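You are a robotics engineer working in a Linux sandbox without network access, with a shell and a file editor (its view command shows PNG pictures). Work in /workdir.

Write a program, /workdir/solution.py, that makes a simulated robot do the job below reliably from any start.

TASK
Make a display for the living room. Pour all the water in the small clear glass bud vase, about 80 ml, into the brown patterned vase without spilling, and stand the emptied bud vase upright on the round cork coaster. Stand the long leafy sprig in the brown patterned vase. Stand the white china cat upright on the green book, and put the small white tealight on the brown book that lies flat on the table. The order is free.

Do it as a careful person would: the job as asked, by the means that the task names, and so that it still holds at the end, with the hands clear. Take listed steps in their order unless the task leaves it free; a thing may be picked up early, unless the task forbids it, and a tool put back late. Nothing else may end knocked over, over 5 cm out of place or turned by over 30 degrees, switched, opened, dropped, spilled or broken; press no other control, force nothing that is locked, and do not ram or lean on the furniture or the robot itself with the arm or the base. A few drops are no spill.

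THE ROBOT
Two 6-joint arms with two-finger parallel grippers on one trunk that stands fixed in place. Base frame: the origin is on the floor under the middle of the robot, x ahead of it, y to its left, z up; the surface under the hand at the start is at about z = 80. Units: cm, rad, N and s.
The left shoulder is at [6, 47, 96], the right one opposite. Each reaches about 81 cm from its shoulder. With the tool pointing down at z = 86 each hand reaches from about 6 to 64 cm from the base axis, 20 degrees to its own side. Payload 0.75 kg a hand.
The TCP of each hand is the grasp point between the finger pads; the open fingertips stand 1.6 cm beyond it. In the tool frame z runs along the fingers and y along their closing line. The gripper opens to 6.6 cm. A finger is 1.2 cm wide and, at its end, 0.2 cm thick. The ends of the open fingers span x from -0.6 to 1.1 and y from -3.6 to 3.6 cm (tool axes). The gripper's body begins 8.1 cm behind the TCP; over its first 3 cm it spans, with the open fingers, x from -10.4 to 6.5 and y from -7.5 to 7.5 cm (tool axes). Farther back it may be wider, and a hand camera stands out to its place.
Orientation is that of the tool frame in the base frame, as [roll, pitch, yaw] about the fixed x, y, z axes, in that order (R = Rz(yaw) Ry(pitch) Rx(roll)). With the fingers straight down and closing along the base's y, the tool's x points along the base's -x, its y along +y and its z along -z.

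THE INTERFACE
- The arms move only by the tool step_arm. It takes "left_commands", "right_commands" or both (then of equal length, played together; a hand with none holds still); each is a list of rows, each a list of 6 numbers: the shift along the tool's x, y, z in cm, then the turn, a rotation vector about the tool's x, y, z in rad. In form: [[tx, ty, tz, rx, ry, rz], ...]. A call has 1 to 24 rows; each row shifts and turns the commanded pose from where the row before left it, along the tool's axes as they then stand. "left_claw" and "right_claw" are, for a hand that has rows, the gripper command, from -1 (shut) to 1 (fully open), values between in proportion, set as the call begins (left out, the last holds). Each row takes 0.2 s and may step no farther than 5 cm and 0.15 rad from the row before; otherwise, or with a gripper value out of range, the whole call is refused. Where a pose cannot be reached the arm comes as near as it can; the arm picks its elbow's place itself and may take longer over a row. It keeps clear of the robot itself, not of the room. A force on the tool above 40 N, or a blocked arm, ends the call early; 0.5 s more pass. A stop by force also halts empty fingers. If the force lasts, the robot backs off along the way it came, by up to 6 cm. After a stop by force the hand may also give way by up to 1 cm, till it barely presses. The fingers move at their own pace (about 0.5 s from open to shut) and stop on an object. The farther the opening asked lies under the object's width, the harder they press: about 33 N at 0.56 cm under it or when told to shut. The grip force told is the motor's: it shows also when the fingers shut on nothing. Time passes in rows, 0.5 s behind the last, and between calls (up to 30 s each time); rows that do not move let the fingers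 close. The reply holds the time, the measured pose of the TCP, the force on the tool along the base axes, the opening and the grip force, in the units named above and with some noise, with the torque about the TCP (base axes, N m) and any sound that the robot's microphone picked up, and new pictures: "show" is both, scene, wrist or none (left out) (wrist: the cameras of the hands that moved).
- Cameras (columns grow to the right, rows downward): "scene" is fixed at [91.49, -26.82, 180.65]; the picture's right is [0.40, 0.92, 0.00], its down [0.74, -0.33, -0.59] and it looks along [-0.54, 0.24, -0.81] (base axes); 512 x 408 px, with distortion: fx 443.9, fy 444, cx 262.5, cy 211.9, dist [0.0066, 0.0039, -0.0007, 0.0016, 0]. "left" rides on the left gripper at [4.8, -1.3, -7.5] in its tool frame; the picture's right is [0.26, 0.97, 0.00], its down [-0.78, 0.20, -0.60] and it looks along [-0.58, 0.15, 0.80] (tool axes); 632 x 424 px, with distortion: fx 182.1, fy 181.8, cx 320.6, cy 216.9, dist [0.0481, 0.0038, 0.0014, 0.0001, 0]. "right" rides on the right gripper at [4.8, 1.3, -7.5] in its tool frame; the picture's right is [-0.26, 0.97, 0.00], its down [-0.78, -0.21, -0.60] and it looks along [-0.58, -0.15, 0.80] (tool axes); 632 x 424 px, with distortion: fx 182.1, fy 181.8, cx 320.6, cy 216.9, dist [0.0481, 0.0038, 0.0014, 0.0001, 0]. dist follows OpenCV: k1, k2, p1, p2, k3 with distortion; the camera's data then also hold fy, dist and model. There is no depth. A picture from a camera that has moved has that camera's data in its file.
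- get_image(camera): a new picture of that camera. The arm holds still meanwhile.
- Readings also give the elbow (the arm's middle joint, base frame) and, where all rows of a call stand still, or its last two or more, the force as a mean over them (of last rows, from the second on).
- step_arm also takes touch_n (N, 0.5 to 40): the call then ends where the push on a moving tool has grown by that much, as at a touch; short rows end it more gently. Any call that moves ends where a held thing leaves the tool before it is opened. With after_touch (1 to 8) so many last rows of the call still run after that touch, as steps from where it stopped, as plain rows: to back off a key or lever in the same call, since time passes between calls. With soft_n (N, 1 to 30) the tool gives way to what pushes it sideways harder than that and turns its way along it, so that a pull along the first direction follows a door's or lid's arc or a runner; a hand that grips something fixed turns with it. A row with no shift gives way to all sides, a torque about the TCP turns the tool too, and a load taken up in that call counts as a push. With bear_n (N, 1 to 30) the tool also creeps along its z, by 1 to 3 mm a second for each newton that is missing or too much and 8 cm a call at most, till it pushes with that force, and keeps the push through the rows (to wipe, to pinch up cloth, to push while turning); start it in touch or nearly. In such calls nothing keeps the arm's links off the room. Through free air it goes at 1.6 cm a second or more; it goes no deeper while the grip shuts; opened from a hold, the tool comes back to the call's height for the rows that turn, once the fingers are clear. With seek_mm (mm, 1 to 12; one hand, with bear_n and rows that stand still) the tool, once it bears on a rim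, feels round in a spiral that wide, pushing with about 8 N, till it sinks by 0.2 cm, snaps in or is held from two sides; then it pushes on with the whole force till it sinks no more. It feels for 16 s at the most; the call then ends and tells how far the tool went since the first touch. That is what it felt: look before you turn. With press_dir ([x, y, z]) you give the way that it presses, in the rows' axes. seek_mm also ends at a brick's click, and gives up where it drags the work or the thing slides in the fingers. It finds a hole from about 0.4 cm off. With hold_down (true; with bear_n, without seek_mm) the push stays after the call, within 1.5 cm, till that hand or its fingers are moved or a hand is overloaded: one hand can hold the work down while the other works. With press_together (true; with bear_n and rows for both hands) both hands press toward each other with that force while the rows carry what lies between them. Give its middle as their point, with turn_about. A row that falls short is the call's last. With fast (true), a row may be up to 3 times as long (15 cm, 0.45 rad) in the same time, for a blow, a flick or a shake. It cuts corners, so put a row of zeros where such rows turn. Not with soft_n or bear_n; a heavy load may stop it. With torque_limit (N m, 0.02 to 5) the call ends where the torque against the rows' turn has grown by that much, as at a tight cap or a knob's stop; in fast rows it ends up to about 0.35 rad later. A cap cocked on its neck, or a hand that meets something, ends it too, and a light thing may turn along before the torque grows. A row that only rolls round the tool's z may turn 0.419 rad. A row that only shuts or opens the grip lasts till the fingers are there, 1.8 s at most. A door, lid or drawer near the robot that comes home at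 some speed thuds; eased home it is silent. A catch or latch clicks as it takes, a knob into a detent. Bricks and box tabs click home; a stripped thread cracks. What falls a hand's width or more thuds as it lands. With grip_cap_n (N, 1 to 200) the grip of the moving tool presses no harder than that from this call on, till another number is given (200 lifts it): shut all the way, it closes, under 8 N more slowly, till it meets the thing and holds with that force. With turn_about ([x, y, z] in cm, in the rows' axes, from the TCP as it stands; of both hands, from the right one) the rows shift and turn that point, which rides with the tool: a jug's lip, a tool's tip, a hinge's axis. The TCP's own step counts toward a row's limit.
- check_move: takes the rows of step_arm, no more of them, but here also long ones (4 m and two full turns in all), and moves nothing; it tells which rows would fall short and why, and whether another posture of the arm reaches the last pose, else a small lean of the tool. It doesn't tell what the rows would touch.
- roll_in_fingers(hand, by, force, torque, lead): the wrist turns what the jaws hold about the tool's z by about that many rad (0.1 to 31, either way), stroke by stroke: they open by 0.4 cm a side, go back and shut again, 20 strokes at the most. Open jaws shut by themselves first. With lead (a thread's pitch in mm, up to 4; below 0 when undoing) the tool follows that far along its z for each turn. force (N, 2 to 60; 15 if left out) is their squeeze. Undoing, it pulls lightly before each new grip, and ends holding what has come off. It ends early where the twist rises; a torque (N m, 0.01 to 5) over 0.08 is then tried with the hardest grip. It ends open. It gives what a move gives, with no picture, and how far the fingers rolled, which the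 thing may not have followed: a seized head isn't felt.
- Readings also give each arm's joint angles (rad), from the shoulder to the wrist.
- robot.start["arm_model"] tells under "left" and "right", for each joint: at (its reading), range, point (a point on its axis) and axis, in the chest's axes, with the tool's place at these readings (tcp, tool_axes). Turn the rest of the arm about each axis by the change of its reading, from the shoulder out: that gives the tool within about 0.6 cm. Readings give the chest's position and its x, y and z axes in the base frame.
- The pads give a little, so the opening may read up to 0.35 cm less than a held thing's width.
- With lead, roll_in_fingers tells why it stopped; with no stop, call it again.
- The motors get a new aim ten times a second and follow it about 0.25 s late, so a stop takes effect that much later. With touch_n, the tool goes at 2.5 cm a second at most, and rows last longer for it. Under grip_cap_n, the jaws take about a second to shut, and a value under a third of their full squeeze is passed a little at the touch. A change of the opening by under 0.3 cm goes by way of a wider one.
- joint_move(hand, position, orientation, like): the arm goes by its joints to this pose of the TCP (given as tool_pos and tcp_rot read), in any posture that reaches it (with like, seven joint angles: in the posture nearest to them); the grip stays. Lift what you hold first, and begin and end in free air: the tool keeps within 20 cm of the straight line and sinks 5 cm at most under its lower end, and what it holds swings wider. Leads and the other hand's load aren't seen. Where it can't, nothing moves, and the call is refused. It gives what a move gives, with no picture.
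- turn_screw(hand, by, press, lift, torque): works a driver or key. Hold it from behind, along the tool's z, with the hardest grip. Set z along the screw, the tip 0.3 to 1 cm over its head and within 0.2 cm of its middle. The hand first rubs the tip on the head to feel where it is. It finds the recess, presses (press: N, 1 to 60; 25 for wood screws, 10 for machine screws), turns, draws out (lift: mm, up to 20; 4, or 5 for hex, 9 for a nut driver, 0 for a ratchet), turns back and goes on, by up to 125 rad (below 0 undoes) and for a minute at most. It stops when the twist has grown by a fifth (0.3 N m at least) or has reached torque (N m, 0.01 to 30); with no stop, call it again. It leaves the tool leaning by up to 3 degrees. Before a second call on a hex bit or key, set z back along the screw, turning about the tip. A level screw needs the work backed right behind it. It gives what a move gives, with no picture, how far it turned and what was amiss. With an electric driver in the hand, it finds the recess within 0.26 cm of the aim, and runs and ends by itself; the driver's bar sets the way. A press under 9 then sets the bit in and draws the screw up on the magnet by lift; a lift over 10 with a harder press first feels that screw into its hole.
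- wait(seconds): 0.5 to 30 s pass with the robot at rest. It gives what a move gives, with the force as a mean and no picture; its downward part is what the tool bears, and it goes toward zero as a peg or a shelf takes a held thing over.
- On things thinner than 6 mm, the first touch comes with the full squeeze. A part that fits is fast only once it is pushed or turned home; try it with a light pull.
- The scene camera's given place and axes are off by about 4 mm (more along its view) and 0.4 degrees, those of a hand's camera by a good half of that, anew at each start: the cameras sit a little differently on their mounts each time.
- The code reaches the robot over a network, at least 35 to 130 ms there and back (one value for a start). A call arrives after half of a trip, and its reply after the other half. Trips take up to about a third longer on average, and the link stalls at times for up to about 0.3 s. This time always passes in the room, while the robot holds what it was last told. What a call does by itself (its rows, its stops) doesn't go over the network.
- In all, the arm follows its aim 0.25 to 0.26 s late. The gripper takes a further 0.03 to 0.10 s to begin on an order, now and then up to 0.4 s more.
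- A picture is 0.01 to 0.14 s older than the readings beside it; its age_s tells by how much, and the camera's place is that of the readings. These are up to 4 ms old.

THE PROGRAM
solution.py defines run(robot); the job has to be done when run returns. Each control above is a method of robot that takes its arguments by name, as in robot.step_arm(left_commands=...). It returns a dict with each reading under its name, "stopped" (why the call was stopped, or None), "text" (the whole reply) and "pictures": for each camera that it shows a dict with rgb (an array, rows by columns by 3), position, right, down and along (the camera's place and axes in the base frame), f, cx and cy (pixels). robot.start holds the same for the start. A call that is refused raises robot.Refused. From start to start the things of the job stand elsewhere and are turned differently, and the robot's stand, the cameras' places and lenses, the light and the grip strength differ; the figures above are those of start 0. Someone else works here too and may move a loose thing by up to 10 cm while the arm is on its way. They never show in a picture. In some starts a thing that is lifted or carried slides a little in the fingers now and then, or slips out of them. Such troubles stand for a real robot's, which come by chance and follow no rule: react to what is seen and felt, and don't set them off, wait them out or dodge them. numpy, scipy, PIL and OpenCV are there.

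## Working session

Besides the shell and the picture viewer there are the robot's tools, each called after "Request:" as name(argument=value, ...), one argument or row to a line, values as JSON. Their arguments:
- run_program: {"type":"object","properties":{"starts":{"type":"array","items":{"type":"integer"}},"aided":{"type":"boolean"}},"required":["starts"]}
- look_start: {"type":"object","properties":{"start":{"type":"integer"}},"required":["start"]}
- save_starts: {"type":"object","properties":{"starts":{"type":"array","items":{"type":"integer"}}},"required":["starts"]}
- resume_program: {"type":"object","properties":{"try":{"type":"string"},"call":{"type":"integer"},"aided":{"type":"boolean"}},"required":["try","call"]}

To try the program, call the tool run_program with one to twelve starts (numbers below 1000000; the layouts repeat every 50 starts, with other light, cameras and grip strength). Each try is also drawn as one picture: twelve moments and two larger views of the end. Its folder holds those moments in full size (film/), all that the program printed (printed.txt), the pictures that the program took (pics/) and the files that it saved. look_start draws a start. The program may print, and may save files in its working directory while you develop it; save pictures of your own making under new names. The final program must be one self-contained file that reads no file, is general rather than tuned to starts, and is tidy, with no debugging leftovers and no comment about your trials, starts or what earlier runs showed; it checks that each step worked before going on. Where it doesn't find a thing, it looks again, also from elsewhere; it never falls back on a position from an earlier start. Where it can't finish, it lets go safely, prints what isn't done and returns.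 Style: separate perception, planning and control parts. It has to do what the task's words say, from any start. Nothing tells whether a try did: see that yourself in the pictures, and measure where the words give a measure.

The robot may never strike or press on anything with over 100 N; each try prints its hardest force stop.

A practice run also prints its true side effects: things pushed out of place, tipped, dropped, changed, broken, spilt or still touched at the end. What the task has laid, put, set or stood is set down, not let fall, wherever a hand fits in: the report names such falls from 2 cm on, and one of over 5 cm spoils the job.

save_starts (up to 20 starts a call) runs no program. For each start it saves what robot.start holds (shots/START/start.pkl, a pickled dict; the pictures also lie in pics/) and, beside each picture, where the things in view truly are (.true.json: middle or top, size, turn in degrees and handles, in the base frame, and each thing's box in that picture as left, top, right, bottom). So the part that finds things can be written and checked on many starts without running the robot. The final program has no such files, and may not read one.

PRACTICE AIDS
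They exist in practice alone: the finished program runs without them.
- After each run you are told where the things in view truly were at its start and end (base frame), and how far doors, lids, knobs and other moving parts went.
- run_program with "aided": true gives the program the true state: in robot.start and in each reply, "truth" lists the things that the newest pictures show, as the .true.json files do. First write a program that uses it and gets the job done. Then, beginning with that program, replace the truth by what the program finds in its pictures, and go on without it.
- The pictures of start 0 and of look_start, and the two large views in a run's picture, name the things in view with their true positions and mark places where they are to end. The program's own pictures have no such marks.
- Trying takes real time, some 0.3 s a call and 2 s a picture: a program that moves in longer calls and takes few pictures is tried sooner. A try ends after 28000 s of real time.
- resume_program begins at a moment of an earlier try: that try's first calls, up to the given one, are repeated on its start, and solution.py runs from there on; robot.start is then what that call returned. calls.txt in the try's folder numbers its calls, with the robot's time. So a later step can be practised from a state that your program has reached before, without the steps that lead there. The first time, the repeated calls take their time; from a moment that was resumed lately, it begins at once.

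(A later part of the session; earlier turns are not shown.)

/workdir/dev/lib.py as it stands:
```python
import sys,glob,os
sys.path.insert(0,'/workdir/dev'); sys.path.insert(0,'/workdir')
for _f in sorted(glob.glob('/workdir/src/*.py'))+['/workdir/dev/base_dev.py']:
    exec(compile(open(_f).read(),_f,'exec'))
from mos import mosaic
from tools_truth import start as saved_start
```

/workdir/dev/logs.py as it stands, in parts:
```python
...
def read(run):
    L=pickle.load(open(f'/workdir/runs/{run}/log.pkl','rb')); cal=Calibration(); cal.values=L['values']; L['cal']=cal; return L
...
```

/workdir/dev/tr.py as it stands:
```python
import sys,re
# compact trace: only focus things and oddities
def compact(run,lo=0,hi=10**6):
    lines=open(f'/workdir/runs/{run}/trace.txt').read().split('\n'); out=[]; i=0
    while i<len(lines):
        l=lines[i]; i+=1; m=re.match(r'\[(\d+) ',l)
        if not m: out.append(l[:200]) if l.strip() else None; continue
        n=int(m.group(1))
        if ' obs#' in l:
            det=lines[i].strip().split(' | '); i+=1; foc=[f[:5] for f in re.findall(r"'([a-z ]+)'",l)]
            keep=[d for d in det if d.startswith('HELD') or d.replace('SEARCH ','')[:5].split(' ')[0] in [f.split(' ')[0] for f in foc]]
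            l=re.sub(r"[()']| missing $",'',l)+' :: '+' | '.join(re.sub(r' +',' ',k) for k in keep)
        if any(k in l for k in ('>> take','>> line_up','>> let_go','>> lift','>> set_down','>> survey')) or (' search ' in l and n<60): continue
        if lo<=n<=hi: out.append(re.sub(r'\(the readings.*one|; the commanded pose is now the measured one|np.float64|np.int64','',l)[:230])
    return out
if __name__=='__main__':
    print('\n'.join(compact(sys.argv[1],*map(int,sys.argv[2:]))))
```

Request:
run_program(
  starts=[55,22,25,26,27,29,30,31,33,35,37,66],
  aided=true,
)

```text
start 55: the program ran to its end; ended at 438 s after 306 calls; force stops 0; side effects: carved vase tipped; picture: runs/017_start55/film.png
truly, at the start (base frame, cm): bud vase middle [55.4, -23.1, 87.5], turned 35.0 degrees; brown patterned vase middle [49.2, -4.1, 89.5], turned 57.0 degrees; coaster middle [39.4, -23.0, 80.3], turned 167.0 degrees; bay sprig middle [65.1, -6.0, 80.5], turned 0.0 degrees; white china cat middle [36.2, 9.0, 85.1], turned 29.0 degrees; book middle [38.5, 30.3, 81.2], turned -180.0 degrees; tealight middle [38.2, -5.9, 80.8], turned 43.0 degrees; book middle [38.5, -41.7, 81.2], turned -180.0 degrees
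truly, at the end (base frame, cm): bud vase middle [55.6, -25.6, 87.5], turned 31.0 degrees; brown patterned vase middle [50.9, -7.4, 84.9], turned 33.0 degrees; coaster middle [39.4, -23.0, 80.3], turned 167.0 degrees; bay sprig middle [65.1, -6.0, 80.5], turned 0.0 degrees; white china cat middle [38.5, 30.2, 87.5], turned -30.0 degrees; book middle [38.5, 30.3, 81.2], turned -179.0 degrees; tealight middle [38.7, -41.6, 83.2], turned -146.0 degrees; book middle [38.5, -41.7, 81.2], turned -180.0 degrees
truly, parts that move: water mister trigger turns from 0 (shut) to 20 (open) degrees: -0 at the start, -0 to -0 on the way, -0 at the end; third table drawer slides from 0 (shut) to 340 (open) mm: 0 at the start, 0 to 0 on the way, 0 at the end; radio tuning knob turns from 0 (shut) to 270 (open) degrees: 0 at the start, 0 to 0 on the way, 0 at the end; radio volume knob turns from 0 (shut) to 270 (open) degrees: 0 at the start, 0 to 0 on the way, 0 at the end; second table drawer slides from 0 (shut) to 340 (open) mm: 0 at the start, 0 to 0 on the way, 0 at the end
Trouble: the vase is nowhere to be seen.
Trouble: the vase is nowhere to be seen.
Trouble: the vase is nowhere to be seen.
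Trouble: the vase is nowhere to be seen.
Trouble: the vase is nowhere to be seen.
Trouble: the vase is nowhere to be seen.
Trouble: the vase is nowhere to be seen.
Trouble: the vase is nowhere to be seen.
Trouble: the vase is nowhere to be seen.
Trouble: the vase is nowhere to be seen.
Trouble: the vase is nowhere to be seen.
Trouble: the vase is nowhere to be seen.
Trouble: the vase is nowhere to be seen.
Trouble: the vase is nowhere to be seen.
Trouble: the vase is nowhere to be seen.
Trouble: the vase is nowhere to be seen.
Trouble: the vase is nowhere to be seen.
Not done: empty the bud vase into the vase and stand it on the coaster.
Not done: stand the sprig in the vase.
Not seen at the end: the vase.

start 22: the program ran to its end; ended at 405 s after 228 calls; force stops 0; side effects: none; picture: runs/017_start22/film.png
truly, at the start (base frame, cm): bud vase middle [51.2, -25.8, 87.5], turned -94.0 degrees; brown patterned vase middle [49.3, -1.9, 89.5], turned 178.0 degrees; coaster middle [37.9, -14.1, 80.3], turned 0.0 degrees; bay sprig middle [60.1, -6.0, 80.5], turned 0.0 degrees; white china cat middle [44.7, 9.4, 85.1], turned -17.0 degrees; book middle [33.5, 30.3, 81.2], turned -180.0 degrees; tealight middle [29.2, -3.8, 80.8], turned 144.0 degrees; book middle [33.5, -41.7, 81.2], turned -180.0 degrees
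truly, at the end (base frame, cm): bud vase middle [37.7, -14.0, 88.1], turned -71.0 degrees; brown patterned vase middle [49.3, -1.9, 89.5], turned 178.0 degrees; coaster middle [37.9, -14.1, 80.3], turned 0.0 degrees; bay sprig middle [48.4, -3.6, 98.5], turned 145.0 degrees; white china cat middle [33.8, 30.4, 87.5], turned -39.0 degrees; book middle [33.5, 30.2, 81.2], turned -180.0 degrees; tealight middle [33.7, -41.9, 83.2], turned 94.0 degrees; book middle [33.5, -41.8, 81.2], turned -180.0 degrees
truly, parts that move: water mister trigger turns from 0 (shut) to 20 (open) degrees: -0 at the start, -0 to -0 on the way, -0 at the end; third table drawer slides from 0 (shut) to 340 (open) mm: 0 at the start, 0 to 0 on the way, 0 at the end; radio tuning knob turns from 0 (shut) to 270 (open) degrees: 0 at the start, 0 to 0 on the way, 0 at the end; radio volume knob turns from 0 (shut) to 270 (open) degrees: 0 at the start, 0 to 0 on the way, 0 at the end; second table drawer slides from 0 (shut) to 340 (open) mm: 0 at the start, 0 to 0 on the way, 0 at the end

start 25: the program ran to its end; ended at 398 s after 218 calls; force stops 0; side effects: none; picture: runs/017_start25/film.png
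truly, at the start (base frame, cm): bud vase middle [46.3, -23.1, 87.5], turned -127.0 degrees; brown patterned vase middle [46.9, -5.3, 89.5], turned 66.0 degrees; coaster middle [33.0, -25.7, 80.3], turned 49.0 degrees; bay sprig middle [60.1, -6.0, 80.5], turned 0.0 degrees; white china cat middle [43.8, 14.2, 85.1], turned -47.0 degrees; book middle [33.5, 30.3, 81.2], turned -180.0 degrees; tealight middle [36.8, -0.1, 80.8], turned 178.0 degrees; book middle [33.5, -41.7, 81.2], turned -180.0 degrees
truly, at the end (base frame, cm): bud vase middle [32.9, -25.5, 88.1], turned -149.0 degrees; brown patterned vase middle [46.9, -5.3, 89.5], turned 66.0 degrees; coaster middle [33.0, -25.7, 80.3], turned 49.0 degrees; bay sprig middle [45.1, -6.1, 98.5], turned 110.0 degrees; white china cat middle [33.7, 30.3, 87.5], turned -30.0 degrees; book middle [33.5, 30.2, 81.2], turned -179.0 degrees; tealight middle [33.5, -41.6, 83.2], turned -11.0 degrees; book middle [33.5, -41.2, 81.2], turned -180.0 degrees
truly, parts that move: water mister trigger turns from 0 (shut) to 20 (open) degrees: -0 at the start, -0 to -0 on the way, -0 at the end; third table drawer slides from 0 (shut) to 340 (open) mm: 0 at the start, 0 to 0 on the way, 0 at the end; radio tuning knob turns from 0 (shut) to 270 (open) degrees: 0 at the start, 0 to 0 on the way, 0 at the end; radio volume knob turns from 0 (shut) to 270 (open) degrees: 0 at the start, 0 to 0 on the way, 0 at the end; second table drawer slides from 0 (shut) to 340 (open) mm: 0 at the start, 0 to 0 on the way, 0 at the end

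start 26: the program ran to its end; ended at 398 s after 220 calls; force stops 0; side effects: none; picture: runs/017_start26/film.png
truly, at the start (base frame, cm): bud vase middle [49.5, -21.3, 87.5], turned 4.0 degrees; brown patterned vase middle [44.8, 2.5, 89.5], turned -102.0 degrees; coaster middle [32.6, -14.3, 80.3], turned -75.0 degrees; bay sprig middle [60.1, -6.0, 80.5], turned 0.0 degrees; white china cat middle [31.9, 7.4, 85.1], turned 55.0 degrees; book middle [33.5, 30.3, 81.2], turned -180.0 degrees; tealight middle [29.3, -2.6, 80.8], turned -46.0 degrees; book middle [33.5, -41.7, 81.2], turned -180.0 degrees
truly, at the end (base frame, cm): bud vase middle [32.4, -14.5, 88.1], turned 27.0 degrees; brown patterned vase middle [44.8, 2.5, 89.5], turned -102.0 degrees; coaster middle [32.6, -14.3, 80.3], turned -75.0 degrees; bay sprig middle [44.4, 0.6, 98.5], turned 154.0 degrees; white china cat middle [33.2, 29.9, 87.5], turned 151.0 degrees; book middle [33.5, 30.2, 81.2], turned -178.0 degrees; tealight middle [33.8, -42.5, 83.2], turned -97.0 degrees; book middle [33.9, -42.4, 81.2], turned -180.0 degrees
truly, parts that move: water mister trigger turns from 0 (shut) to 20 (open) degrees: -0 at the start, -0 to -0 on the way, -0 at the end; third table drawer slides from 0 (shut) to 340 (open) mm: 0 at the start, 0 to 0 on the way, 0 at the end; radio tuning knob turns from 0 (shut) to 270 (open) degrees: 0 at the start, 0 to 0 on the way, 0 at the end; radio volume knob turns from 0 (shut) to 270 (open) degrees: 0 at the start, 0 to 0 on the way, 0 at the end; second table drawer slides from 0 (shut) to 340 (open) mm: 0 at the start, 0 to 0 on the way, 0 at the end

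start 27: the program ran to its end; ended at 397 s after 224 calls; force stops 0; side effects: none; picture: runs/017_start27/film.png
truly, at the start (base frame, cm): bud vase middle [46.5, -29.3, 87.5], turned 131.0 degrees; brown patterned vase middle [44.7, -12.1, 89.5], turned 52.0 degrees; coaster middle [32.7, -28.2, 80.3], turned -1.0 degrees; bay sprig middle [60.1, -11.0, 80.5], turned 0.0 degrees; white china cat middle [42.0, 4.5, 85.1], turned 134.0 degrees; book middle [33.5, 25.3, 81.2], turned -180.0 degrees; tealight middle [31.8, 0.4, 80.8], turned -93.0 degrees; book middle [33.5, -46.7, 81.2], turned -180.0 degrees
truly, at the end (base frame, cm): bud vase middle [32.9, -28.2, 88.1], turned 178.0 degrees; brown patterned vase middle [44.7, -12.1, 89.5], turned 52.0 degrees; coaster middle [32.7, -28.2, 80.3], turned -1.0 degrees; bay sprig middle [44.2, -10.1, 98.5], turned 154.0 degrees; white china cat middle [33.4, 25.0, 87.5], turned 140.0 degrees; book middle [33.5, 25.2, 81.2], turned -179.0 degrees; tealight middle [33.4, -46.7, 83.2], turned -151.0 degrees; book middle [33.5, -46.7, 81.2], turned 180.0 degrees
truly, parts that move: water mister trigger turns from 0 (shut) to 20 (open) degrees: -0 at the start, -0 to -0 on the way, -0 at the end; third table drawer slides from 0 (shut) to 340 (open) mm: 0 at the start, 0 to 0 on the way, 0 at the end; radio tuning knob turns from 0 (shut) to 270 (open) degrees: 0 at the start, 0 to 0 on the way, 0 at the end; radio volume knob turns from 0 (shut) to 270 (open) degrees: 0 at the start, 0 to 0 on the way, 0 at the end; second table drawer slides from 0 (shut) to 340 (open) mm: 0 at the start, 0 to 0 on the way, 0 at the end

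start 29: the program ran to its end; ended at 401 s after 223 calls; force stops 0; side effects: none; picture: runs/017_start29/film.png
truly, at the start (base frame, cm): bud vase middle [43.1, -33.5, 87.5], turned 10.0 degrees; brown patterned vase middle [45.0, -8.2, 89.5], turned -95.0 degrees; coaster middle [35.0, -23.0, 80.3], turned -90.0 degrees; bay sprig middle [60.1, -11.0, 80.5], turned 0.0 degrees; white china cat middle [32.5, -1.8, 85.1], turned 151.0 degrees; book middle [33.5, 25.2, 81.2], turned -180.0 degrees; tealight middle [34.4, -12.5, 80.8], turned 51.0 degrees; book middle [33.5, -46.8, 81.2], turned -180.0 degrees
truly, at the end (base frame, cm): bud vase middle [34.8, -23.5, 88.1], turned 31.0 degrees; brown patterned vase middle [45.0, -8.2, 89.5], turned -95.0 degrees; coaster middle [35.1, -23.0, 80.3], turned -90.0 degrees; bay sprig middle [44.6, -6.4, 98.1], turned 135.0 degrees; white china cat middle [33.5, 24.7, 87.5], turned 139.0 degrees; book middle [33.5, 25.2, 81.2], turned -177.0 degrees; tealight middle [33.9, -47.3, 83.2], turned -154.0 degrees; book middle [33.7, -47.1, 81.2], turned -180.0 degrees
truly, parts that move: water mister trigger turns from 0 (shut) to 20 (open) degrees: -0 at the start, -0 to -0 on the way, -0 at the end; third table drawer slides from 0 (shut) to 340 (open) mm: 0 at the start, 0 to 0 on the way, 0 at the end; radio tuning knob turns from 0 (shut) to 270 (open) degrees: 0 at the start, 0 to 0 on the way, 0 at the end; radio volume knob turns from 0 (shut) to 270 (open) degrees: 0 at the start, 0 to 0 on the way, 0 at the end; second table drawer slides from 0 (shut) to 340 (open) mm: 0 at the start, 0 to 0 on the way, 0 at the end

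start 30: the program ran to its end; ended at 438 s after 228 calls; force stops 0; side effects: none; picture: runs/017_start30/film.png
truly, at the start (base frame, cm): bud vase middle [40.1, -33.7, 87.5], turned 74.0 degrees; brown patterned vase middle [45.4, -10.8, 89.5], turned -95.0 degrees; coaster middle [32.3, -19.3, 80.3], turned 177.0 degrees; bay sprig middle [60.1, -11.0, 80.5], turned 0.0 degrees; white china cat middle [50.1, 7.2, 85.1], turned -42.0 degrees; book middle [33.5, 25.2, 81.2], turned -180.0 degrees; tealight middle [41.3, -0.9, 80.8], turned 10.0 degrees; book middle [33.5, -46.8, 81.2], turned -180.0 degrees
truly, at the end (base frame, cm): bud vase middle [32.1, -19.7, 88.1], turned 93.0 degrees; brown patterned vase middle [45.4, -10.8, 89.5], turned -95.0 degrees; coaster middle [32.3, -19.3, 80.3], turned 177.0 degrees; bay sprig middle [46.8, -9.6, 98.1], turned 111.0 degrees; white china cat middle [33.4, 25.0, 87.5], turned 180.0 degrees; book middle [33.5, 25.2, 81.2], turned -178.0 degrees; tealight middle [33.7, -46.5, 83.2], turned -151.0 degrees; book middle [33.5, -46.8, 81.2], turned 180.0 degrees
truly, parts that move: water mister trigger turns from 0 (shut) to 20 (open) degrees: -0 at the start, -0 to -0 on the way, -0 at the end; third table drawer slides from 0 (shut) to 340 (open) mm: 0 at the start, 0 to 0 on the way, 0 at the end; radio tuning knob turns from 0 (shut) to 270 (open) degrees: 0 at the start, 0 to 0 on the way, 0 at the end; radio volume knob turns from 0 (shut) to 270 (open) degrees: 0 at the start, 0 to 0 on the way, 0 at the end; second table drawer slides from 0 (shut) to 340 (open) mm: 0 at the start, 0 to 0 on the way, 0 at the end

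start 31: the program ran to its end; ended at 449 s after 232 calls; force stops 0; side effects: none; picture: runs/017_start31/film.png
truly, at the start (base frame, cm): bud vase middle [45.3, -33.0, 87.5], turned 11.0 degrees; brown patterned vase middle [37.7, -8.7, 89.5], turned 8.0 degrees; coaster middle [34.0, -25.8, 80.3], turned 101.0 degrees; bay sprig middle [60.1, -11.0, 80.5], turned 0.0 degrees; white china cat middle [47.4, 7.3, 85.1], turned -140.0 degrees; book middle [33.5, 25.2, 81.2], turned -180.0 degrees; tealight middle [31.8, 1.8, 80.8], turned -103.0 degrees; book middle [33.5, -46.8, 81.2], turned -180.0 degrees
truly, at the end (base frame, cm): bud vase middle [33.8, -26.0, 88.1], turned 10.0 degrees; brown patterned vase middle [37.7, -8.7, 89.5], turned 8.0 degrees; coaster middle [34.0, -25.8, 80.3], turned 102.0 degrees; bay sprig middle [39.6, -8.7, 98.4], turned 84.0 degrees; white china cat middle [33.4, 25.4, 87.5], turned -69.0 degrees; book middle [33.5, 25.2, 81.2], turned -179.0 degrees; tealight middle [33.5, -46.8, 83.2], turned 96.0 degrees; book middle [33.5, -46.8, 81.2], turned -180.0 degrees
truly, parts that move: water mister trigger turns from 0 (shut) to 20 (open) degrees: -0 at the start, -0 to -0 on the way, -0 at the end; third table drawer slides from 0 (shut) to 340 (open) mm: 0 at the start, 0 to 0 on the way, 0 at the end; radio tuning knob turns from 0 (shut) to 270 (open) degrees: 0 at the start, 0 to 0 on the way, 0 at the end; radio volume knob turns from 0 (shut) to 270 (open) degrees: 0 at the start, 0 to 0 on the way, 0 at the end; second table drawer slides from 0 (shut) to 340 (open) mm: 0 at the start, 0 to 0 on the way, 0 at the end

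start 33: the program ran to its end; ended at 416 s after 239 calls; force stops 1, the hardest at 40 N; side effects: none; picture: runs/017_start33/film.png
truly, at the start (base frame, cm): bud vase middle [49.4, -19.5, 87.5], turned -47.0 degrees; brown patterned vase middle [47.7, -5.7, 89.5], turned -120.0 degrees; coaster middle [31.2, -18.5, 80.3], turned 6.0 degrees; bay sprig middle [60.1, -11.0, 80.5], turned 0.0 degrees; white china cat middle [49.1, 10.1, 85.1], turned -173.0 degrees; book middle [33.5, 25.3, 81.2], turned -180.0 degrees; tealight middle [32.5, -2.4, 80.8], turned 121.0 degrees; book middle [33.5, -46.7, 81.2], turned -180.0 degrees
truly, at the end (base frame, cm): bud vase middle [31.2, -18.7, 88.1], turned -27.0 degrees; brown patterned vase middle [47.7, -5.7, 89.5], turned -120.0 degrees; coaster middle [31.2, -18.5, 80.3], turned 6.0 degrees; bay sprig middle [47.5, -7.6, 98.5], turned 142.0 degrees; white china cat middle [33.5, 24.8, 87.5], turned 140.0 degrees; book middle [33.5, 25.2, 81.2], turned -178.0 degrees; tealight middle [33.8, -46.7, 83.2], turned 72.0 degrees; book middle [33.5, -46.8, 81.2], turned 180.0 degrees
truly, parts that move: water mister trigger turns from 0 (shut) to 20 (open) degrees: -0 at the start, -0 to -0 on the way, -0 at the end; third table drawer slides from 0 (shut) to 340 (open) mm: 0 at the start, 0 to 0 on the way, 0 at the end; radio tuning knob turns from 0 (shut) to 270 (open) degrees: 0 at the start, 0 to 0 on the way, 0 at the end; radio volume knob turns from 0 (shut) to 270 (open) degrees: 0 at the start, 0 to 0 on the way, 0 at the end; second table drawer slides from 0 (shut) to 340 (open) mm: 0 at the start, 0 to 0 on the way, 0 at the end

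start 35: the program ran to its end; ended at 620 s after 353 calls; force stops 0; side effects: cat tipped; picture: runs/017_start35/film.png
truly, at the start (base frame, cm): bud vase middle [47.6, -13.9, 87.5], turned -163.0 degrees; brown patterned vase middle [45.2, -0.8, 89.5], turned 178.0 degrees; coaster middle [34.2, -14.5, 80.3], turned 102.0 degrees; bay sprig middle [60.1, -6.0, 80.5], turned 0.0 degrees; white china cat middle [40.6, 11.5, 85.1], turned -72.0 degrees; book middle [33.5, 30.2, 81.2], turned -180.0 degrees; tealight middle [29.0, 9.2, 80.8], turned 96.0 degrees; book middle [33.5, -41.8, 81.2], turned -180.0 degrees
truly, at the end (base frame, cm): bud vase middle [34.2, -14.4, 88.1], turned -151.0 degrees; brown patterned vase middle [45.2, -0.8, 89.5], turned 178.0 degrees; coaster middle [34.2, -14.5, 80.3], turned 102.0 degrees; bay sprig middle [45.6, -2.7, 98.4], turned 137.0 degrees; white china cat middle [34.6, 17.3, 82.5], turned -121.0 degrees; book middle [33.5, 30.2, 81.2], turned -180.0 degrees; tealight middle [33.6, -41.8, 83.2], turned 56.0 degrees; book middle [33.6, -41.8, 81.2], turned 180.0 degrees
truly, parts that move: water mister trigger turns from 0 (shut) to 20 (open) degrees: -0 at the start, -0 to -0 on the way, -0 at the end; third table drawer slides from 0 (shut) to 340 (open) mm: 0 at the start, 0 to 0 on the way, 0 at the end; radio tuning knob turns from 0 (shut) to 270 (open) degrees: 0 at the start, 0 to 0 on the way, 0 at the end; radio volume knob turns from 0 (shut) to 270 (open) degrees: 0 at the start, 0 to 0 on the way, 0 at the end; second table drawer slides from 0 (shut) to 340 (open) mm: 0 at the start, 0 to 0 on the way, 0 at the end; right table drawer slides from 0 (shut) to 340 (open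) mm: 0 at the start, 0 to 0 on the way, 0 at the end
Trouble: the left arm was stopped: stopped in row 13 (left hand): the held thing left the tool; the commanded pose is now the measured one.
Trouble: the cat is nowhere to be seen.
Trouble: the cat is nowhere to be seen.
Trouble: the cat is nowhere to be seen.
Trouble: the cat is nowhere to be seen.
Trouble: the cat is nowhere to be seen.
Trouble: the cat is nowhere to be seen.
Trouble: the cat is nowhere to be seen.
Trouble: the cat is nowhere to be seen.
Not done: stand the cat on the green book.
Not seen at the end: the cat.

start 37: the program ran to its end; ended at 430 s after 234 calls; force stops 0; side effects: none; picture: runs/017_start37/film.png
truly, at the start (base frame, cm): bud vase middle [50.6, -31.0, 87.5], turned -168.0 degrees; brown patterned vase middle [48.6, 2.7, 89.5], turned -92.0 degrees; coaster middle [41.2, -15.7, 80.3], turned -98.0 degrees; bay sprig middle [60.1, -6.0, 80.5], turned 0.0 degrees; white china cat middle [35.4, 0.7, 85.1], turned -137.0 degrees; book middle [33.5, 30.2, 81.2], turned -180.0 degrees; tealight middle [29.0, -9.8, 80.8], turned -107.0 degrees; book middle [33.5, -41.8, 81.2], turned -180.0 degrees
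truly, at the end (base frame, cm): bud vase middle [40.9, -15.5, 88.1], turned -148.0 degrees; brown patterned vase middle [48.6, 2.7, 89.5], turned -93.0 degrees; coaster middle [41.2, -15.7, 80.3], turned -98.0 degrees; bay sprig middle [47.0, 1.6, 98.4], turned 107.0 degrees; white china cat middle [33.5, 30.4, 87.5], turned -30.0 degrees; book middle [33.5, 30.2, 81.2], turned 179.0 degrees; tealight middle [33.7, -41.7, 83.2], turned -126.0 degrees; book middle [33.6, -41.9, 81.2], turned 180.0 degrees
truly, parts that move: water mister trigger turns from 0 (shut) to 20 (open) degrees: -0 at the start, -0 to -0 on the way, -0 at the end; third table drawer slides from 0 (shut) to 340 (open) mm: 0 at the start, 0 to 0 on the way, 0 at the end; radio tuning knob turns from 0 (shut) to 270 (open) degrees: 0 at the start, 0 to 0 on the way, 0 at the end; radio volume knob turns from 0 (shut) to 270 (open) degrees: 0 at the start, 0 to 0 on the way, 0 at the end; second table drawer slides from 0 (shut) to 340 (open) mm: 0 at the start, 0 to 0 on the way, 0 at the end

start 66: the program ran to its end; ended at 404 s after 228 calls; force stops 0; side effects: none; picture: runs/017_start66/film.png
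truly, at the start (base frame, cm): bud vase middle [56.7, -32.3, 87.5], turned 92.0 degrees; brown patterned vase middle [54.1, -4.6, 89.5], turned 96.0 degrees; coaster middle [44.6, -24.9, 80.3], turned 105.0 degrees; bay sprig middle [65.1, -11.0, 80.5], turned 0.0 degrees; white china cat middle [37.6, 8.2, 85.1], turned -170.0 degrees; book middle [38.5, 25.3, 81.2], turned -180.0 degrees; tealight middle [38.6, -5.4, 80.8], turned 102.0 degrees; book middle [38.5, -46.7, 81.2], turned -180.0 degrees
truly, at the end (base frame, cm): bud vase middle [44.4, -24.6, 88.1], turned 110.0 degrees; brown patterned vase middle [54.1, -4.6, 89.5], turned 96.0 degrees; coaster middle [44.6, -24.9, 80.3], turned 105.0 degrees; bay sprig middle [53.2, -6.3, 98.5], turned 126.0 degrees; white china cat middle [38.6, 25.0, 87.5], turned 150.0 degrees; book middle [38.5, 25.2, 81.2], turned -179.0 degrees; tealight middle [38.4, -46.7, 83.2], turned 52.0 degrees; book middle [38.5, -46.7, 81.2], turned 180.0 degrees
truly, parts that move: water mister trigger turns from 0 (shut) to 20 (open) degrees: -0 at the start, -0 to -0 on the way, -0 at the end; third table drawer slides from 0 (shut) to 340 (open) mm: 0 at the start, 0 to 0 on the way, 0 at the end; radio tuning knob turns from 0 (shut) to 270 (open) degrees: 0 at the start, 0 to 0 on the way, 0 at the end; radio volume knob turns from 0 (shut) to 270 (open) degrees: 0 at the start, 0 to 0 on the way, 0 at the end; second table drawer slides from 0 (shut) to 340 (open) mm: 0 at the start, 0 to 0 on the way, 0 at the end
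```

```bash
cd /workdir; python3 dev/tr.py 017_start55 | sed -n 14,40p | cut -c1-330; echo; python3 dev/tr.py 017_start35 | head -24 | cut -c1-330
```

```text
[100 215s] obs#7 tealight, shift 0.06 missing {vase} :: vase 0.02/1.5/0.1 | SEARCH vase 0.11/1.6 at [39.69 1.03 80. ] | teali 0.54/0.9/0.1 | SEARCH tealigh 0.54/0.9 at [38.89 -5.95 80. ]
[102 220s] reach_for True opening 3.64 q [ 0.93  0.6   1.55 -0.12  0.78 -2.65]
[108 230s] obs#8 tealight, brown book shift 0.19 missing {vase} :: HELD teali 0.70/0.7/0.2 d=[ 0.03 0.16 -0.05] r=[-0.57 0.36 -0. ] | vase 0.01/1.5/0.3 | SEARCH vase 0.08/1.0 at [55.07 0.9 80. ] | brown 0.38/1.0/0.2 | SEARCH brown
[112 233s] obs#9 tealight, brown book shift 0.20 missing {vase} :: HELD teali 0.69/0.7/0.2 d=[ 0.07 -0.06 0.18] r=[ 0.67 -1.12 -0. ] | vase 0.01/1.5/0.2 | SEARCH vase 0.09/1.8 at [40.04 0.88 80. ] | brown 0.39/1.0/0.0 | SEARCH bro
[119 242s] obs#10 tealight, shift 0.12 missing {vase} :: vase 0.01/1.5/0.3 | SEARCH vase 0.09/1.8 at [39.74 0.97 80. ] | teali 0.69/1.2/0.1
[122 250s] >> pour
[125 250s] search vase False SEARCH vase 0.12/1.5 at [47.03  0.76 80.  ]
[138 270s] search vase False SEARCH vase 0.10/3.2 at [33.14 -4.8  80.  ]
[151 289s] search vase False SEARCH vase 0.07/2.5 at [22.52 29.02 80.  ]
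[164 310s] search vase False SEARCH vase 0.10/1.5 at [41.56 43.53 80.  ]
[177 333s] search vase False SEARCH vase 0.07/3.5 at [34.45 34.07 82.4 ]
[177 333s] TROUBLE the vase is nowhere to be seen @ find < pour < empty_bud_vase
[177 333s] >> recover
[177 333s] >> review
[181 337s] obs#16  shift 0.00 missing {vase} :: vase 0.03/1.7/0.4 | SEARCH vase 0.09/1.2 at [42.56 -4.98 80. ]
[184 337s] search vase False SEARCH vase 0.12/1.4 at [46.98  0.89 80.  ]
[198 359s] search vase False SEARCH vase 0.10/3.1 at [33.15 -5.13 80.  ]
[211 378s] search vase False SEARCH vase 0.07/4.4 at [ 62.69 -26.51  80.  ]
[224 399s] search vase False SEARCH vase 0.09/3.2 at [22.57 21.44 80.  ]
[237 421s] search vase False SEARCH vase 0.07/3.4 at [34.36 33.97 82.4 ]
[237 421s] TROUBLE the vase is nowhere to be seen @ find
[237 421s] >> pour
[240 421s] search vase False SEARCH vase 0.12/1.4 at [46.85  1.07 80.  ]
[240 421s] TROUBLE the vase is nowhere to be seen @ find < pour < empty_bud_vase
[240 421s] >> recover
[240 421s] >> review
[243 421s] obs#23  shift 0.00 missing {vase} :: vase 0.04/1.7/0.6 | SEARCH vase 0.10/1.1 at [43.16 2.04 80. ]

[53 130s] calibration True [-0.62 -0.09  0.15  1.08  0.04 -0.85] [-0.38  0.01 -0.06  0.13 -1.6  -4.52]
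[53 130s] >> move cat
[53 130s] >> pick cat to_goal cat_grasps
[59 169s] obs#0 cat, shift 0.12 :: cat 0.48/1.7/0.1
[64 172s] obs#1 cat, shift 0.06 :: cat 0.44/1.6/0.1
[66 176s] reach_for True opening 3.85 q [-0.8   0.58  1.3   0.    1.28 -2.6 ]
[68 181s] STOPPED stopped in row 13 (left hand): the held thing left the tool
[68 181s] TROUBLE the left arm was stopped: stopped in row 13 (left hand): the held thing left the tool @ send < follow < go < line_up < set_down < move
[68 181s] >> recover
[71 186s] >> review
[77 194s] obs#2  shift 0.00 missing {cat} :: cat 0.08/1.2/0.4 | SEARCH cat 0.20/1.3 at [36.27 19.06 80. ]
[80 194s] search cat False SEARCH cat 0.20/1.3 at [36.22 19.06 80.  ]
[93 214s] search cat False SEARCH cat 0.17/3.7 at [34.27 18.32 80.  ]
[106 235s] search cat False SEARCH cat 0.17/4.2 at [33.7  17.97 80.  ]
[119 258s] search cat False SEARCH cat 0.17/4.3 at [33.7  17.96 80.  ]
[132 283s] search cat False SEARCH cat 0.15/5.8 at [33.37 17.62 80.  ]
[132 283s] TROUBLE the cat is nowhere to be seen @ find
[132 283s] >> move cat
[135 283s] search cat False SEARCH cat 0.20/1.3 at [33.22 18.89 80.  ]
[148 312s] search cat False SEARCH cat 0.17/3.7 at [34.31 18.27 80.  ]
[161 333s] search cat False SEARCH cat 0.17/4.3 at [33.79 17.76 80.  ]
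[174 356s] search cat False SEARCH cat 0.16/4.3 at [33.62 17.62 80.  ]
[187 382s] search cat False SEARCH cat 0.12/6.6 at [34.93 16.6  80.  ]
[187 382s] TROUBLE the cat is nowhere to be seen @ find < move
```

View /workdir/runs/017_start55/film.png

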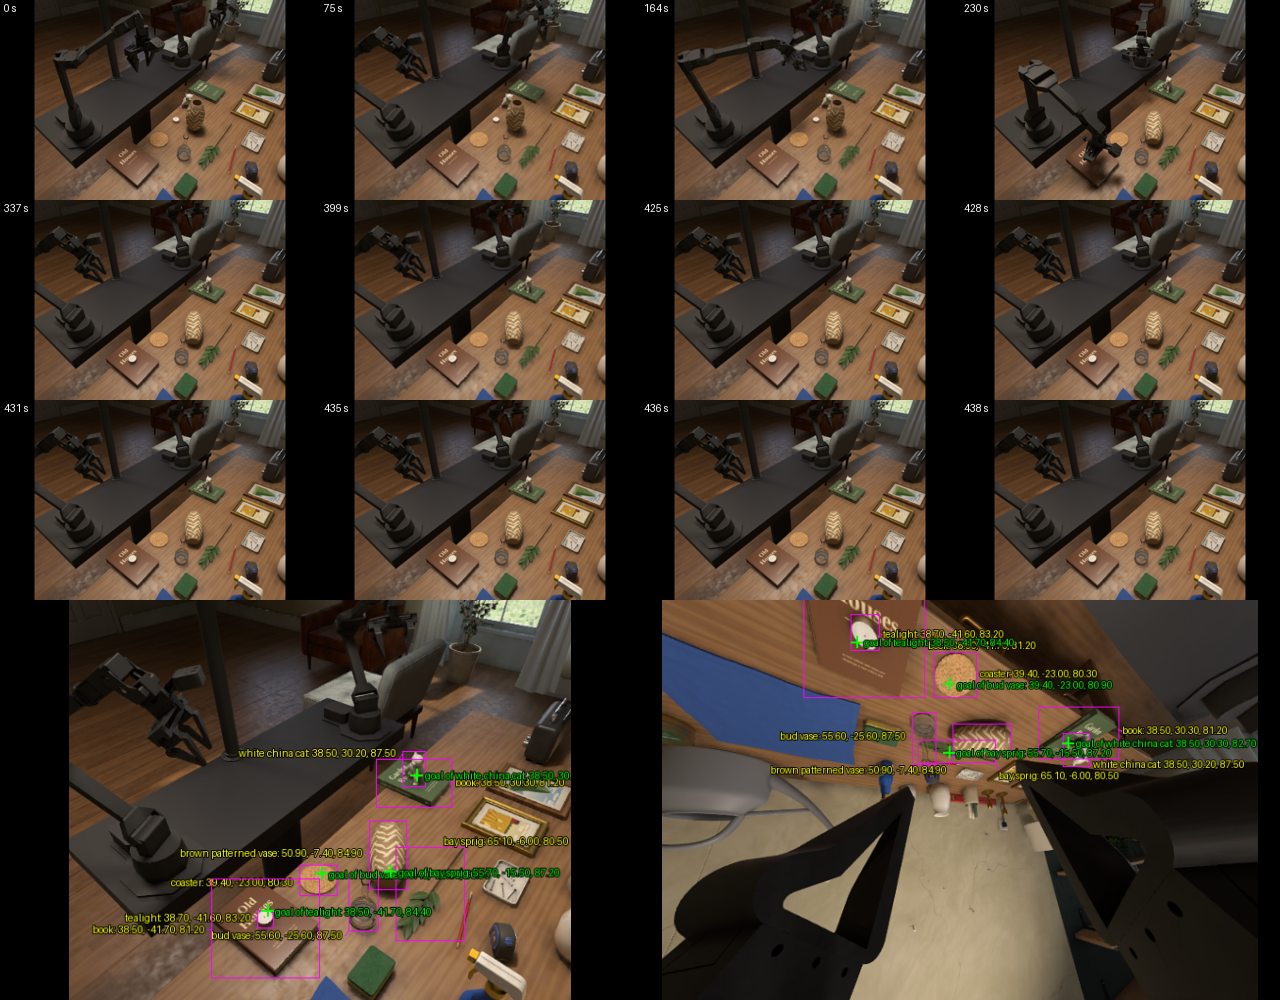

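```bash
cd /workdir; python3 dev/tr.py 017_start55 | sed -n 1,14p | cut -c1-400; cat dev/cl.py; cd dev; export OMP_NUM_THREADS=1; python3 - <<'EOF'
from logs import *
L=read('017_start55')
for i,c in enumerate(L['calls'][50:103],50):
    T={t['name']:t for t in c[2].get('truth',[]) or []}
    v=T.get('brown patterned vase')
    r=c[2]
    print(i+1,c[0],c[1].get('camera',''),[k[:1]+str(len(x)) for k,x in c[1].items() if 'commands' in k],'%.0f'%r.get('t',0),r.get('right_tool_pos'),r.get('left_tool_pos'),(v['centre'],v.get('tilt')) if v else '', 'heard' in r.get('text',''))
EOF
```

```text
[53 132s] calibration True [ 0.61 -0.09 -0.47 -2.19 -1.36  0.04] [-1.45  0.11 -0.64  4.59 -1.75  2.31]
[53 132s] >> move cat
[53 132s] >> pick cat to_goal cat_grasps
[58 169s] obs#0 cat, shift 0.25 :: cat 0.52/1.7/0.3
[64 173s] obs#1 cat, shift 0.04 :: cat 0.51/1.6/0.0
[66 177s] reach_for True opening 3.82 q [-0.84  0.55  1.35 -0.08  1.27 -1.39]
[71 182s] obs#2 cat, green book shift 0.30 :: HELD cat 0.46/1.3/0.3 d=[-0.22 0.14 0.14] r=[0.01 0.65 0. ] | green 0.56/1.1/0.1
[75 185s] obs#3 cat, green book shift 0.11 :: HELD cat 0.46/1.3/0.1 d=[ 0.09 -0.05 -0.01] r=[-0.06 -0.9 -0. ] | green 0.56/1.0/0.1
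[82 193s] obs#4 cat, shift 0.18 :: cat 0.46/1.7/0.2
[84 198s] >> move tealight
[84 198s] >> pick tealight to_goal tealight_grasps
[91 210s] obs#5 tealight, shift 2.58 missing {vase} :: vase 0.02/1.5/0.3 | SEARCH vase 0.10/1.0 at [55.1 0.81 80. ] | teali 0.62/1.4/0.0
[94 210s] obs#6 tealight, shift 0.04 missing {vase} :: vase 0.01/1.5/0.1 | SEARCH vase 0.10/1.6 at [39.57 0.99 80. ] | teali 0.62/1.4/0.0
[100 215s] obs#7 tealight, shift 0.06 missing {vase} :: vase 0.02/1.5/0.1 | SEARCH vase 0.11/1.6 at [39.69 1.03 80. ] | teali 0.54/0.9/0.1 | SEARCH tealigh 0.54/0.9 at [38.89 -5.95 80. ]
# calls listing
from logs import *
L=read(sys.argv[1]); C=L['calls']
for i in range(int(sys.argv[2])-1,int(sys.argv[3])):
    name,k,r,wa=C[i]
    if name=='get_image': continue
    side=k.get('hand') or next((s for s in SIDES if s+'_commands' in k),'right')
    q=from_reading(side,r[side+'_joint angles']); t=Pose(*L['cal'].chains[side].forward(q))
    print(i+1,name[:5],side[0],'rows',len(k.get(side+'_commands',[])),'claw',k.get(side+'_claw'),'t',r['t'],'p',t.position,'q',q,'open',r[side+'_opening'],'F',r[side+'_contact_force'],'Fo',r[OTHER[side]+'_contact_force'],(r['stopped'] or '')[:60], 'HEARD' if 'heard' in r['text'] else '', r['text'][r['text'].index('out of reach')-150:][:330] if 'out of reach' in r['text'] else '')
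51 step_arm  ['l12'] 127 [21.94, -36.1, 120.11] [27.06, -0.79, 113.03] ([49.2, -4.1, 89.5], 0) False
52 get_image left [] 0 None None ([49.2, -4.1, 89.5], 0) False
53 step_arm  ['l22'] 132 [21.94, -36.1, 120.12] [21.99, 35.98, 120.1] ([49.2, -4.1, 89.5], 0) False
54 step_arm  ['r10'] 164 [28.77, -6.85, 113.32] [21.92, 36.02, 120.0] ([49.2, -4.1, 89.5], 0) False
55 step_arm  ['l18'] 169 [28.77, -6.75, 113.38] [37.48, 9.92, 94.11] ([49.2, -4.1, 89.5], 0) False
56 get_image scene [] 0 None None ([49.2, -4.1, 89.5], 0) False
57 get_image right [] 0 None None ([49.2, -4.1, 89.5], 0) False
58 get_image left [] 0 None None ([49.2, -4.1, 89.5], 0) False
59 step_arm  ['l6'] 171 [28.77, -6.73, 113.4] [37.66, 10.12, 90.32] ([49.2, -4.1, 89.5], 0) False
60 step_arm  ['l1'] 172 [28.77, -6.72, 113.4] [37.46, 10.13, 90.07] ([49.2, -4.1, 89.5], 0) False
61 step_arm  ['l1'] 173 [28.77, -6.71, 113.4] [37.59, 9.92, 90.32] ([49.2, -4.1, 89.5], 0) False
62 get_image scene [] 0 None None ([49.2, -4.1, 89.5], 0) False
63 get_image right [] 0 None None ([49.2, -4.1, 89.5], 0) False
64 get_image left [] 0 None None ([49.2, -4.1, 89.5], 0) False
65 step_arm  ['l5'] 175 [28.79, -6.69, 113.4] [37.43, 10.0, 89.07] ([49.2, -4.1, 89.5], 0) False
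66 step_arm  ['l6'] 177 [28.79, -6.67, 113.4] [37.43, 9.99, 89.04] ([49.2, -4.1, 89.5], 0) False
67 step_arm  ['l8'] 179 [28.77, -6.65, 113.39] [37.31, 9.93, 93.64] ([49.2, -4.1, 89.5], 0) False
68 step_arm  ['l13'] 182 [28.8, -6.64, 113.42] [39.17, 29.68, 94.3] ([49.2, -4.1, 89.5], 0) False
69 get_image scene [] 0 None None ([49.2, -4.1, 89.5], 0) False
70 get_image right [] 0 None None ([49.2, -4.1, 89.5], 0) False
71 get_image left [] 0 None None ([49.2, -4.1, 89.5], 0) False
72 step_arm  ['l5'] 185 [28.81, -6.64, 113.42] [39.11, 29.5, 92.0] ([49.2, -4.1, 89.5], 0) False
73 get_image scene [] 0 None None ([49.2, -4.1, 89.5], 0) False
74 get_image right [] 0 None None ([49.2, -4.1, 89.5], 0) False
75 get_image left [] 0 None None ([49.2, -4.1, 89.5], 0) False
76 step_arm  ['l5'] 187 [28.82, -6.63, 113.43] [39.13, 29.43, 91.29] ([49.2, -4.1, 89.5], 0) False
77 step_arm  ['l4'] 189 [28.82, -6.63, 113.42] [39.12, 29.45, 91.05] ([49.2, -4.1, 89.5], 0) False
78 step_arm  ['l4'] 190 [28.83, -6.62, 113.42] [39.11, 29.48, 90.87] ([49.2, -4.1, 89.5], 0) False
79 step_arm  ['l9'] 193 [28.83, -6.62, 113.41] [39.17, 29.3, 98.42] ([49.2, -4.1, 89.5], 0) False
80 get_image scene [] 0 None None ([49.2, -4.1, 89.5], 0) False
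81 get_image right [] 0 None None ([49.2, -4.1, 89.5], 0) False
82 get_image left [] 0 None None ([49.2, -4.1, 89.5], 0) False
83 step_arm  ['r10'] 196 [21.76, -36.11, 119.99] [39.21, 29.27, 98.59] ([49.2, -4.1, 89.5], 0) False
84 step_arm  ['l9'] 198 [21.72, -36.14, 119.94] [21.99, 36.08, 120.19] ([49.2, -4.1, 89.5], 0) False
85 step_arm  ['l10'] 202 [21.69, -36.18, 119.89] [28.85, 9.98, 106.53] ([49.2, -4.1, 89.5], 0) False
86 step_arm  ['r4'] 203 [21.65, -36.19, 119.84] [28.85, 9.97, 106.44] ([49.2, -4.1, 89.5], 0) False
87 step_arm  ['r24'] 209 [38.06, -7.16, 87.27] [28.82, 9.97, 106.25] ([50.8, -7.2, 84.9], 87) False
88 step_arm  ['r1'] 210 [37.91, -6.72, 86.45] [28.82, 9.97, 106.24] ([50.9, -7.4, 84.9], 85) False
89 get_image scene [] 0 None None ([50.9, -7.4, 84.9], 85) False
90 get_image right [] 0 None None ([50.9, -7.4, 84.9], 85) False
91 get_image left [] 0 None None ([50.9, -7.4, 84.9], 85) False
92 get_image scene [] 0 None None ([50.9, -7.4, 84.9], 85) False
93 get_image right [] 0 None None ([50.9, -7.4, 84.9], 85) False
94 get_image left [] 0 None None ([50.9, -7.4, 84.9], 85) False
95 step_arm  ['r6'] 213 [37.68, -6.97, 82.65] [28.81, 9.94, 106.2] ([50.9, -7.4, 84.9], 85) False
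96 step_arm  ['r1'] 214 [37.9, -7.19, 82.5] [28.81, 9.93, 106.19] ([50.9, -7.4, 84.9], 85) False
97 step_arm  ['r1'] 215 [38.13, -7.08, 82.8] [28.81, 9.93, 106.19] ([50.9, -7.4, 84.9], 85) False
98 get_image scene [] 0 None None ([50.9, -7.4, 84.9], 85) False
99 get_image right [] 0 None None ([50.9, -7.4, 84.9], 85) False
100 get_image left [] 0 None None ([50.9, -7.4, 84.9], 85) False
101 step_arm  ['r5'] 218 [38.1, -7.15, 81.51] [28.8, 9.92, 106.16] ([50.9, -7.4, 84.9], 85) False
102 step_arm  ['r6'] 220 [38.01, -7.02, 81.5] [28.8, 9.9, 106.14] ([50.9, -7.4, 84.9], 85) False
103 step_arm  ['r8'] 222 [37.94, -6.87, 86.23] [28.8, 9.9, 106.13] ([50.9, -7.4, 84.9], 85) False
```

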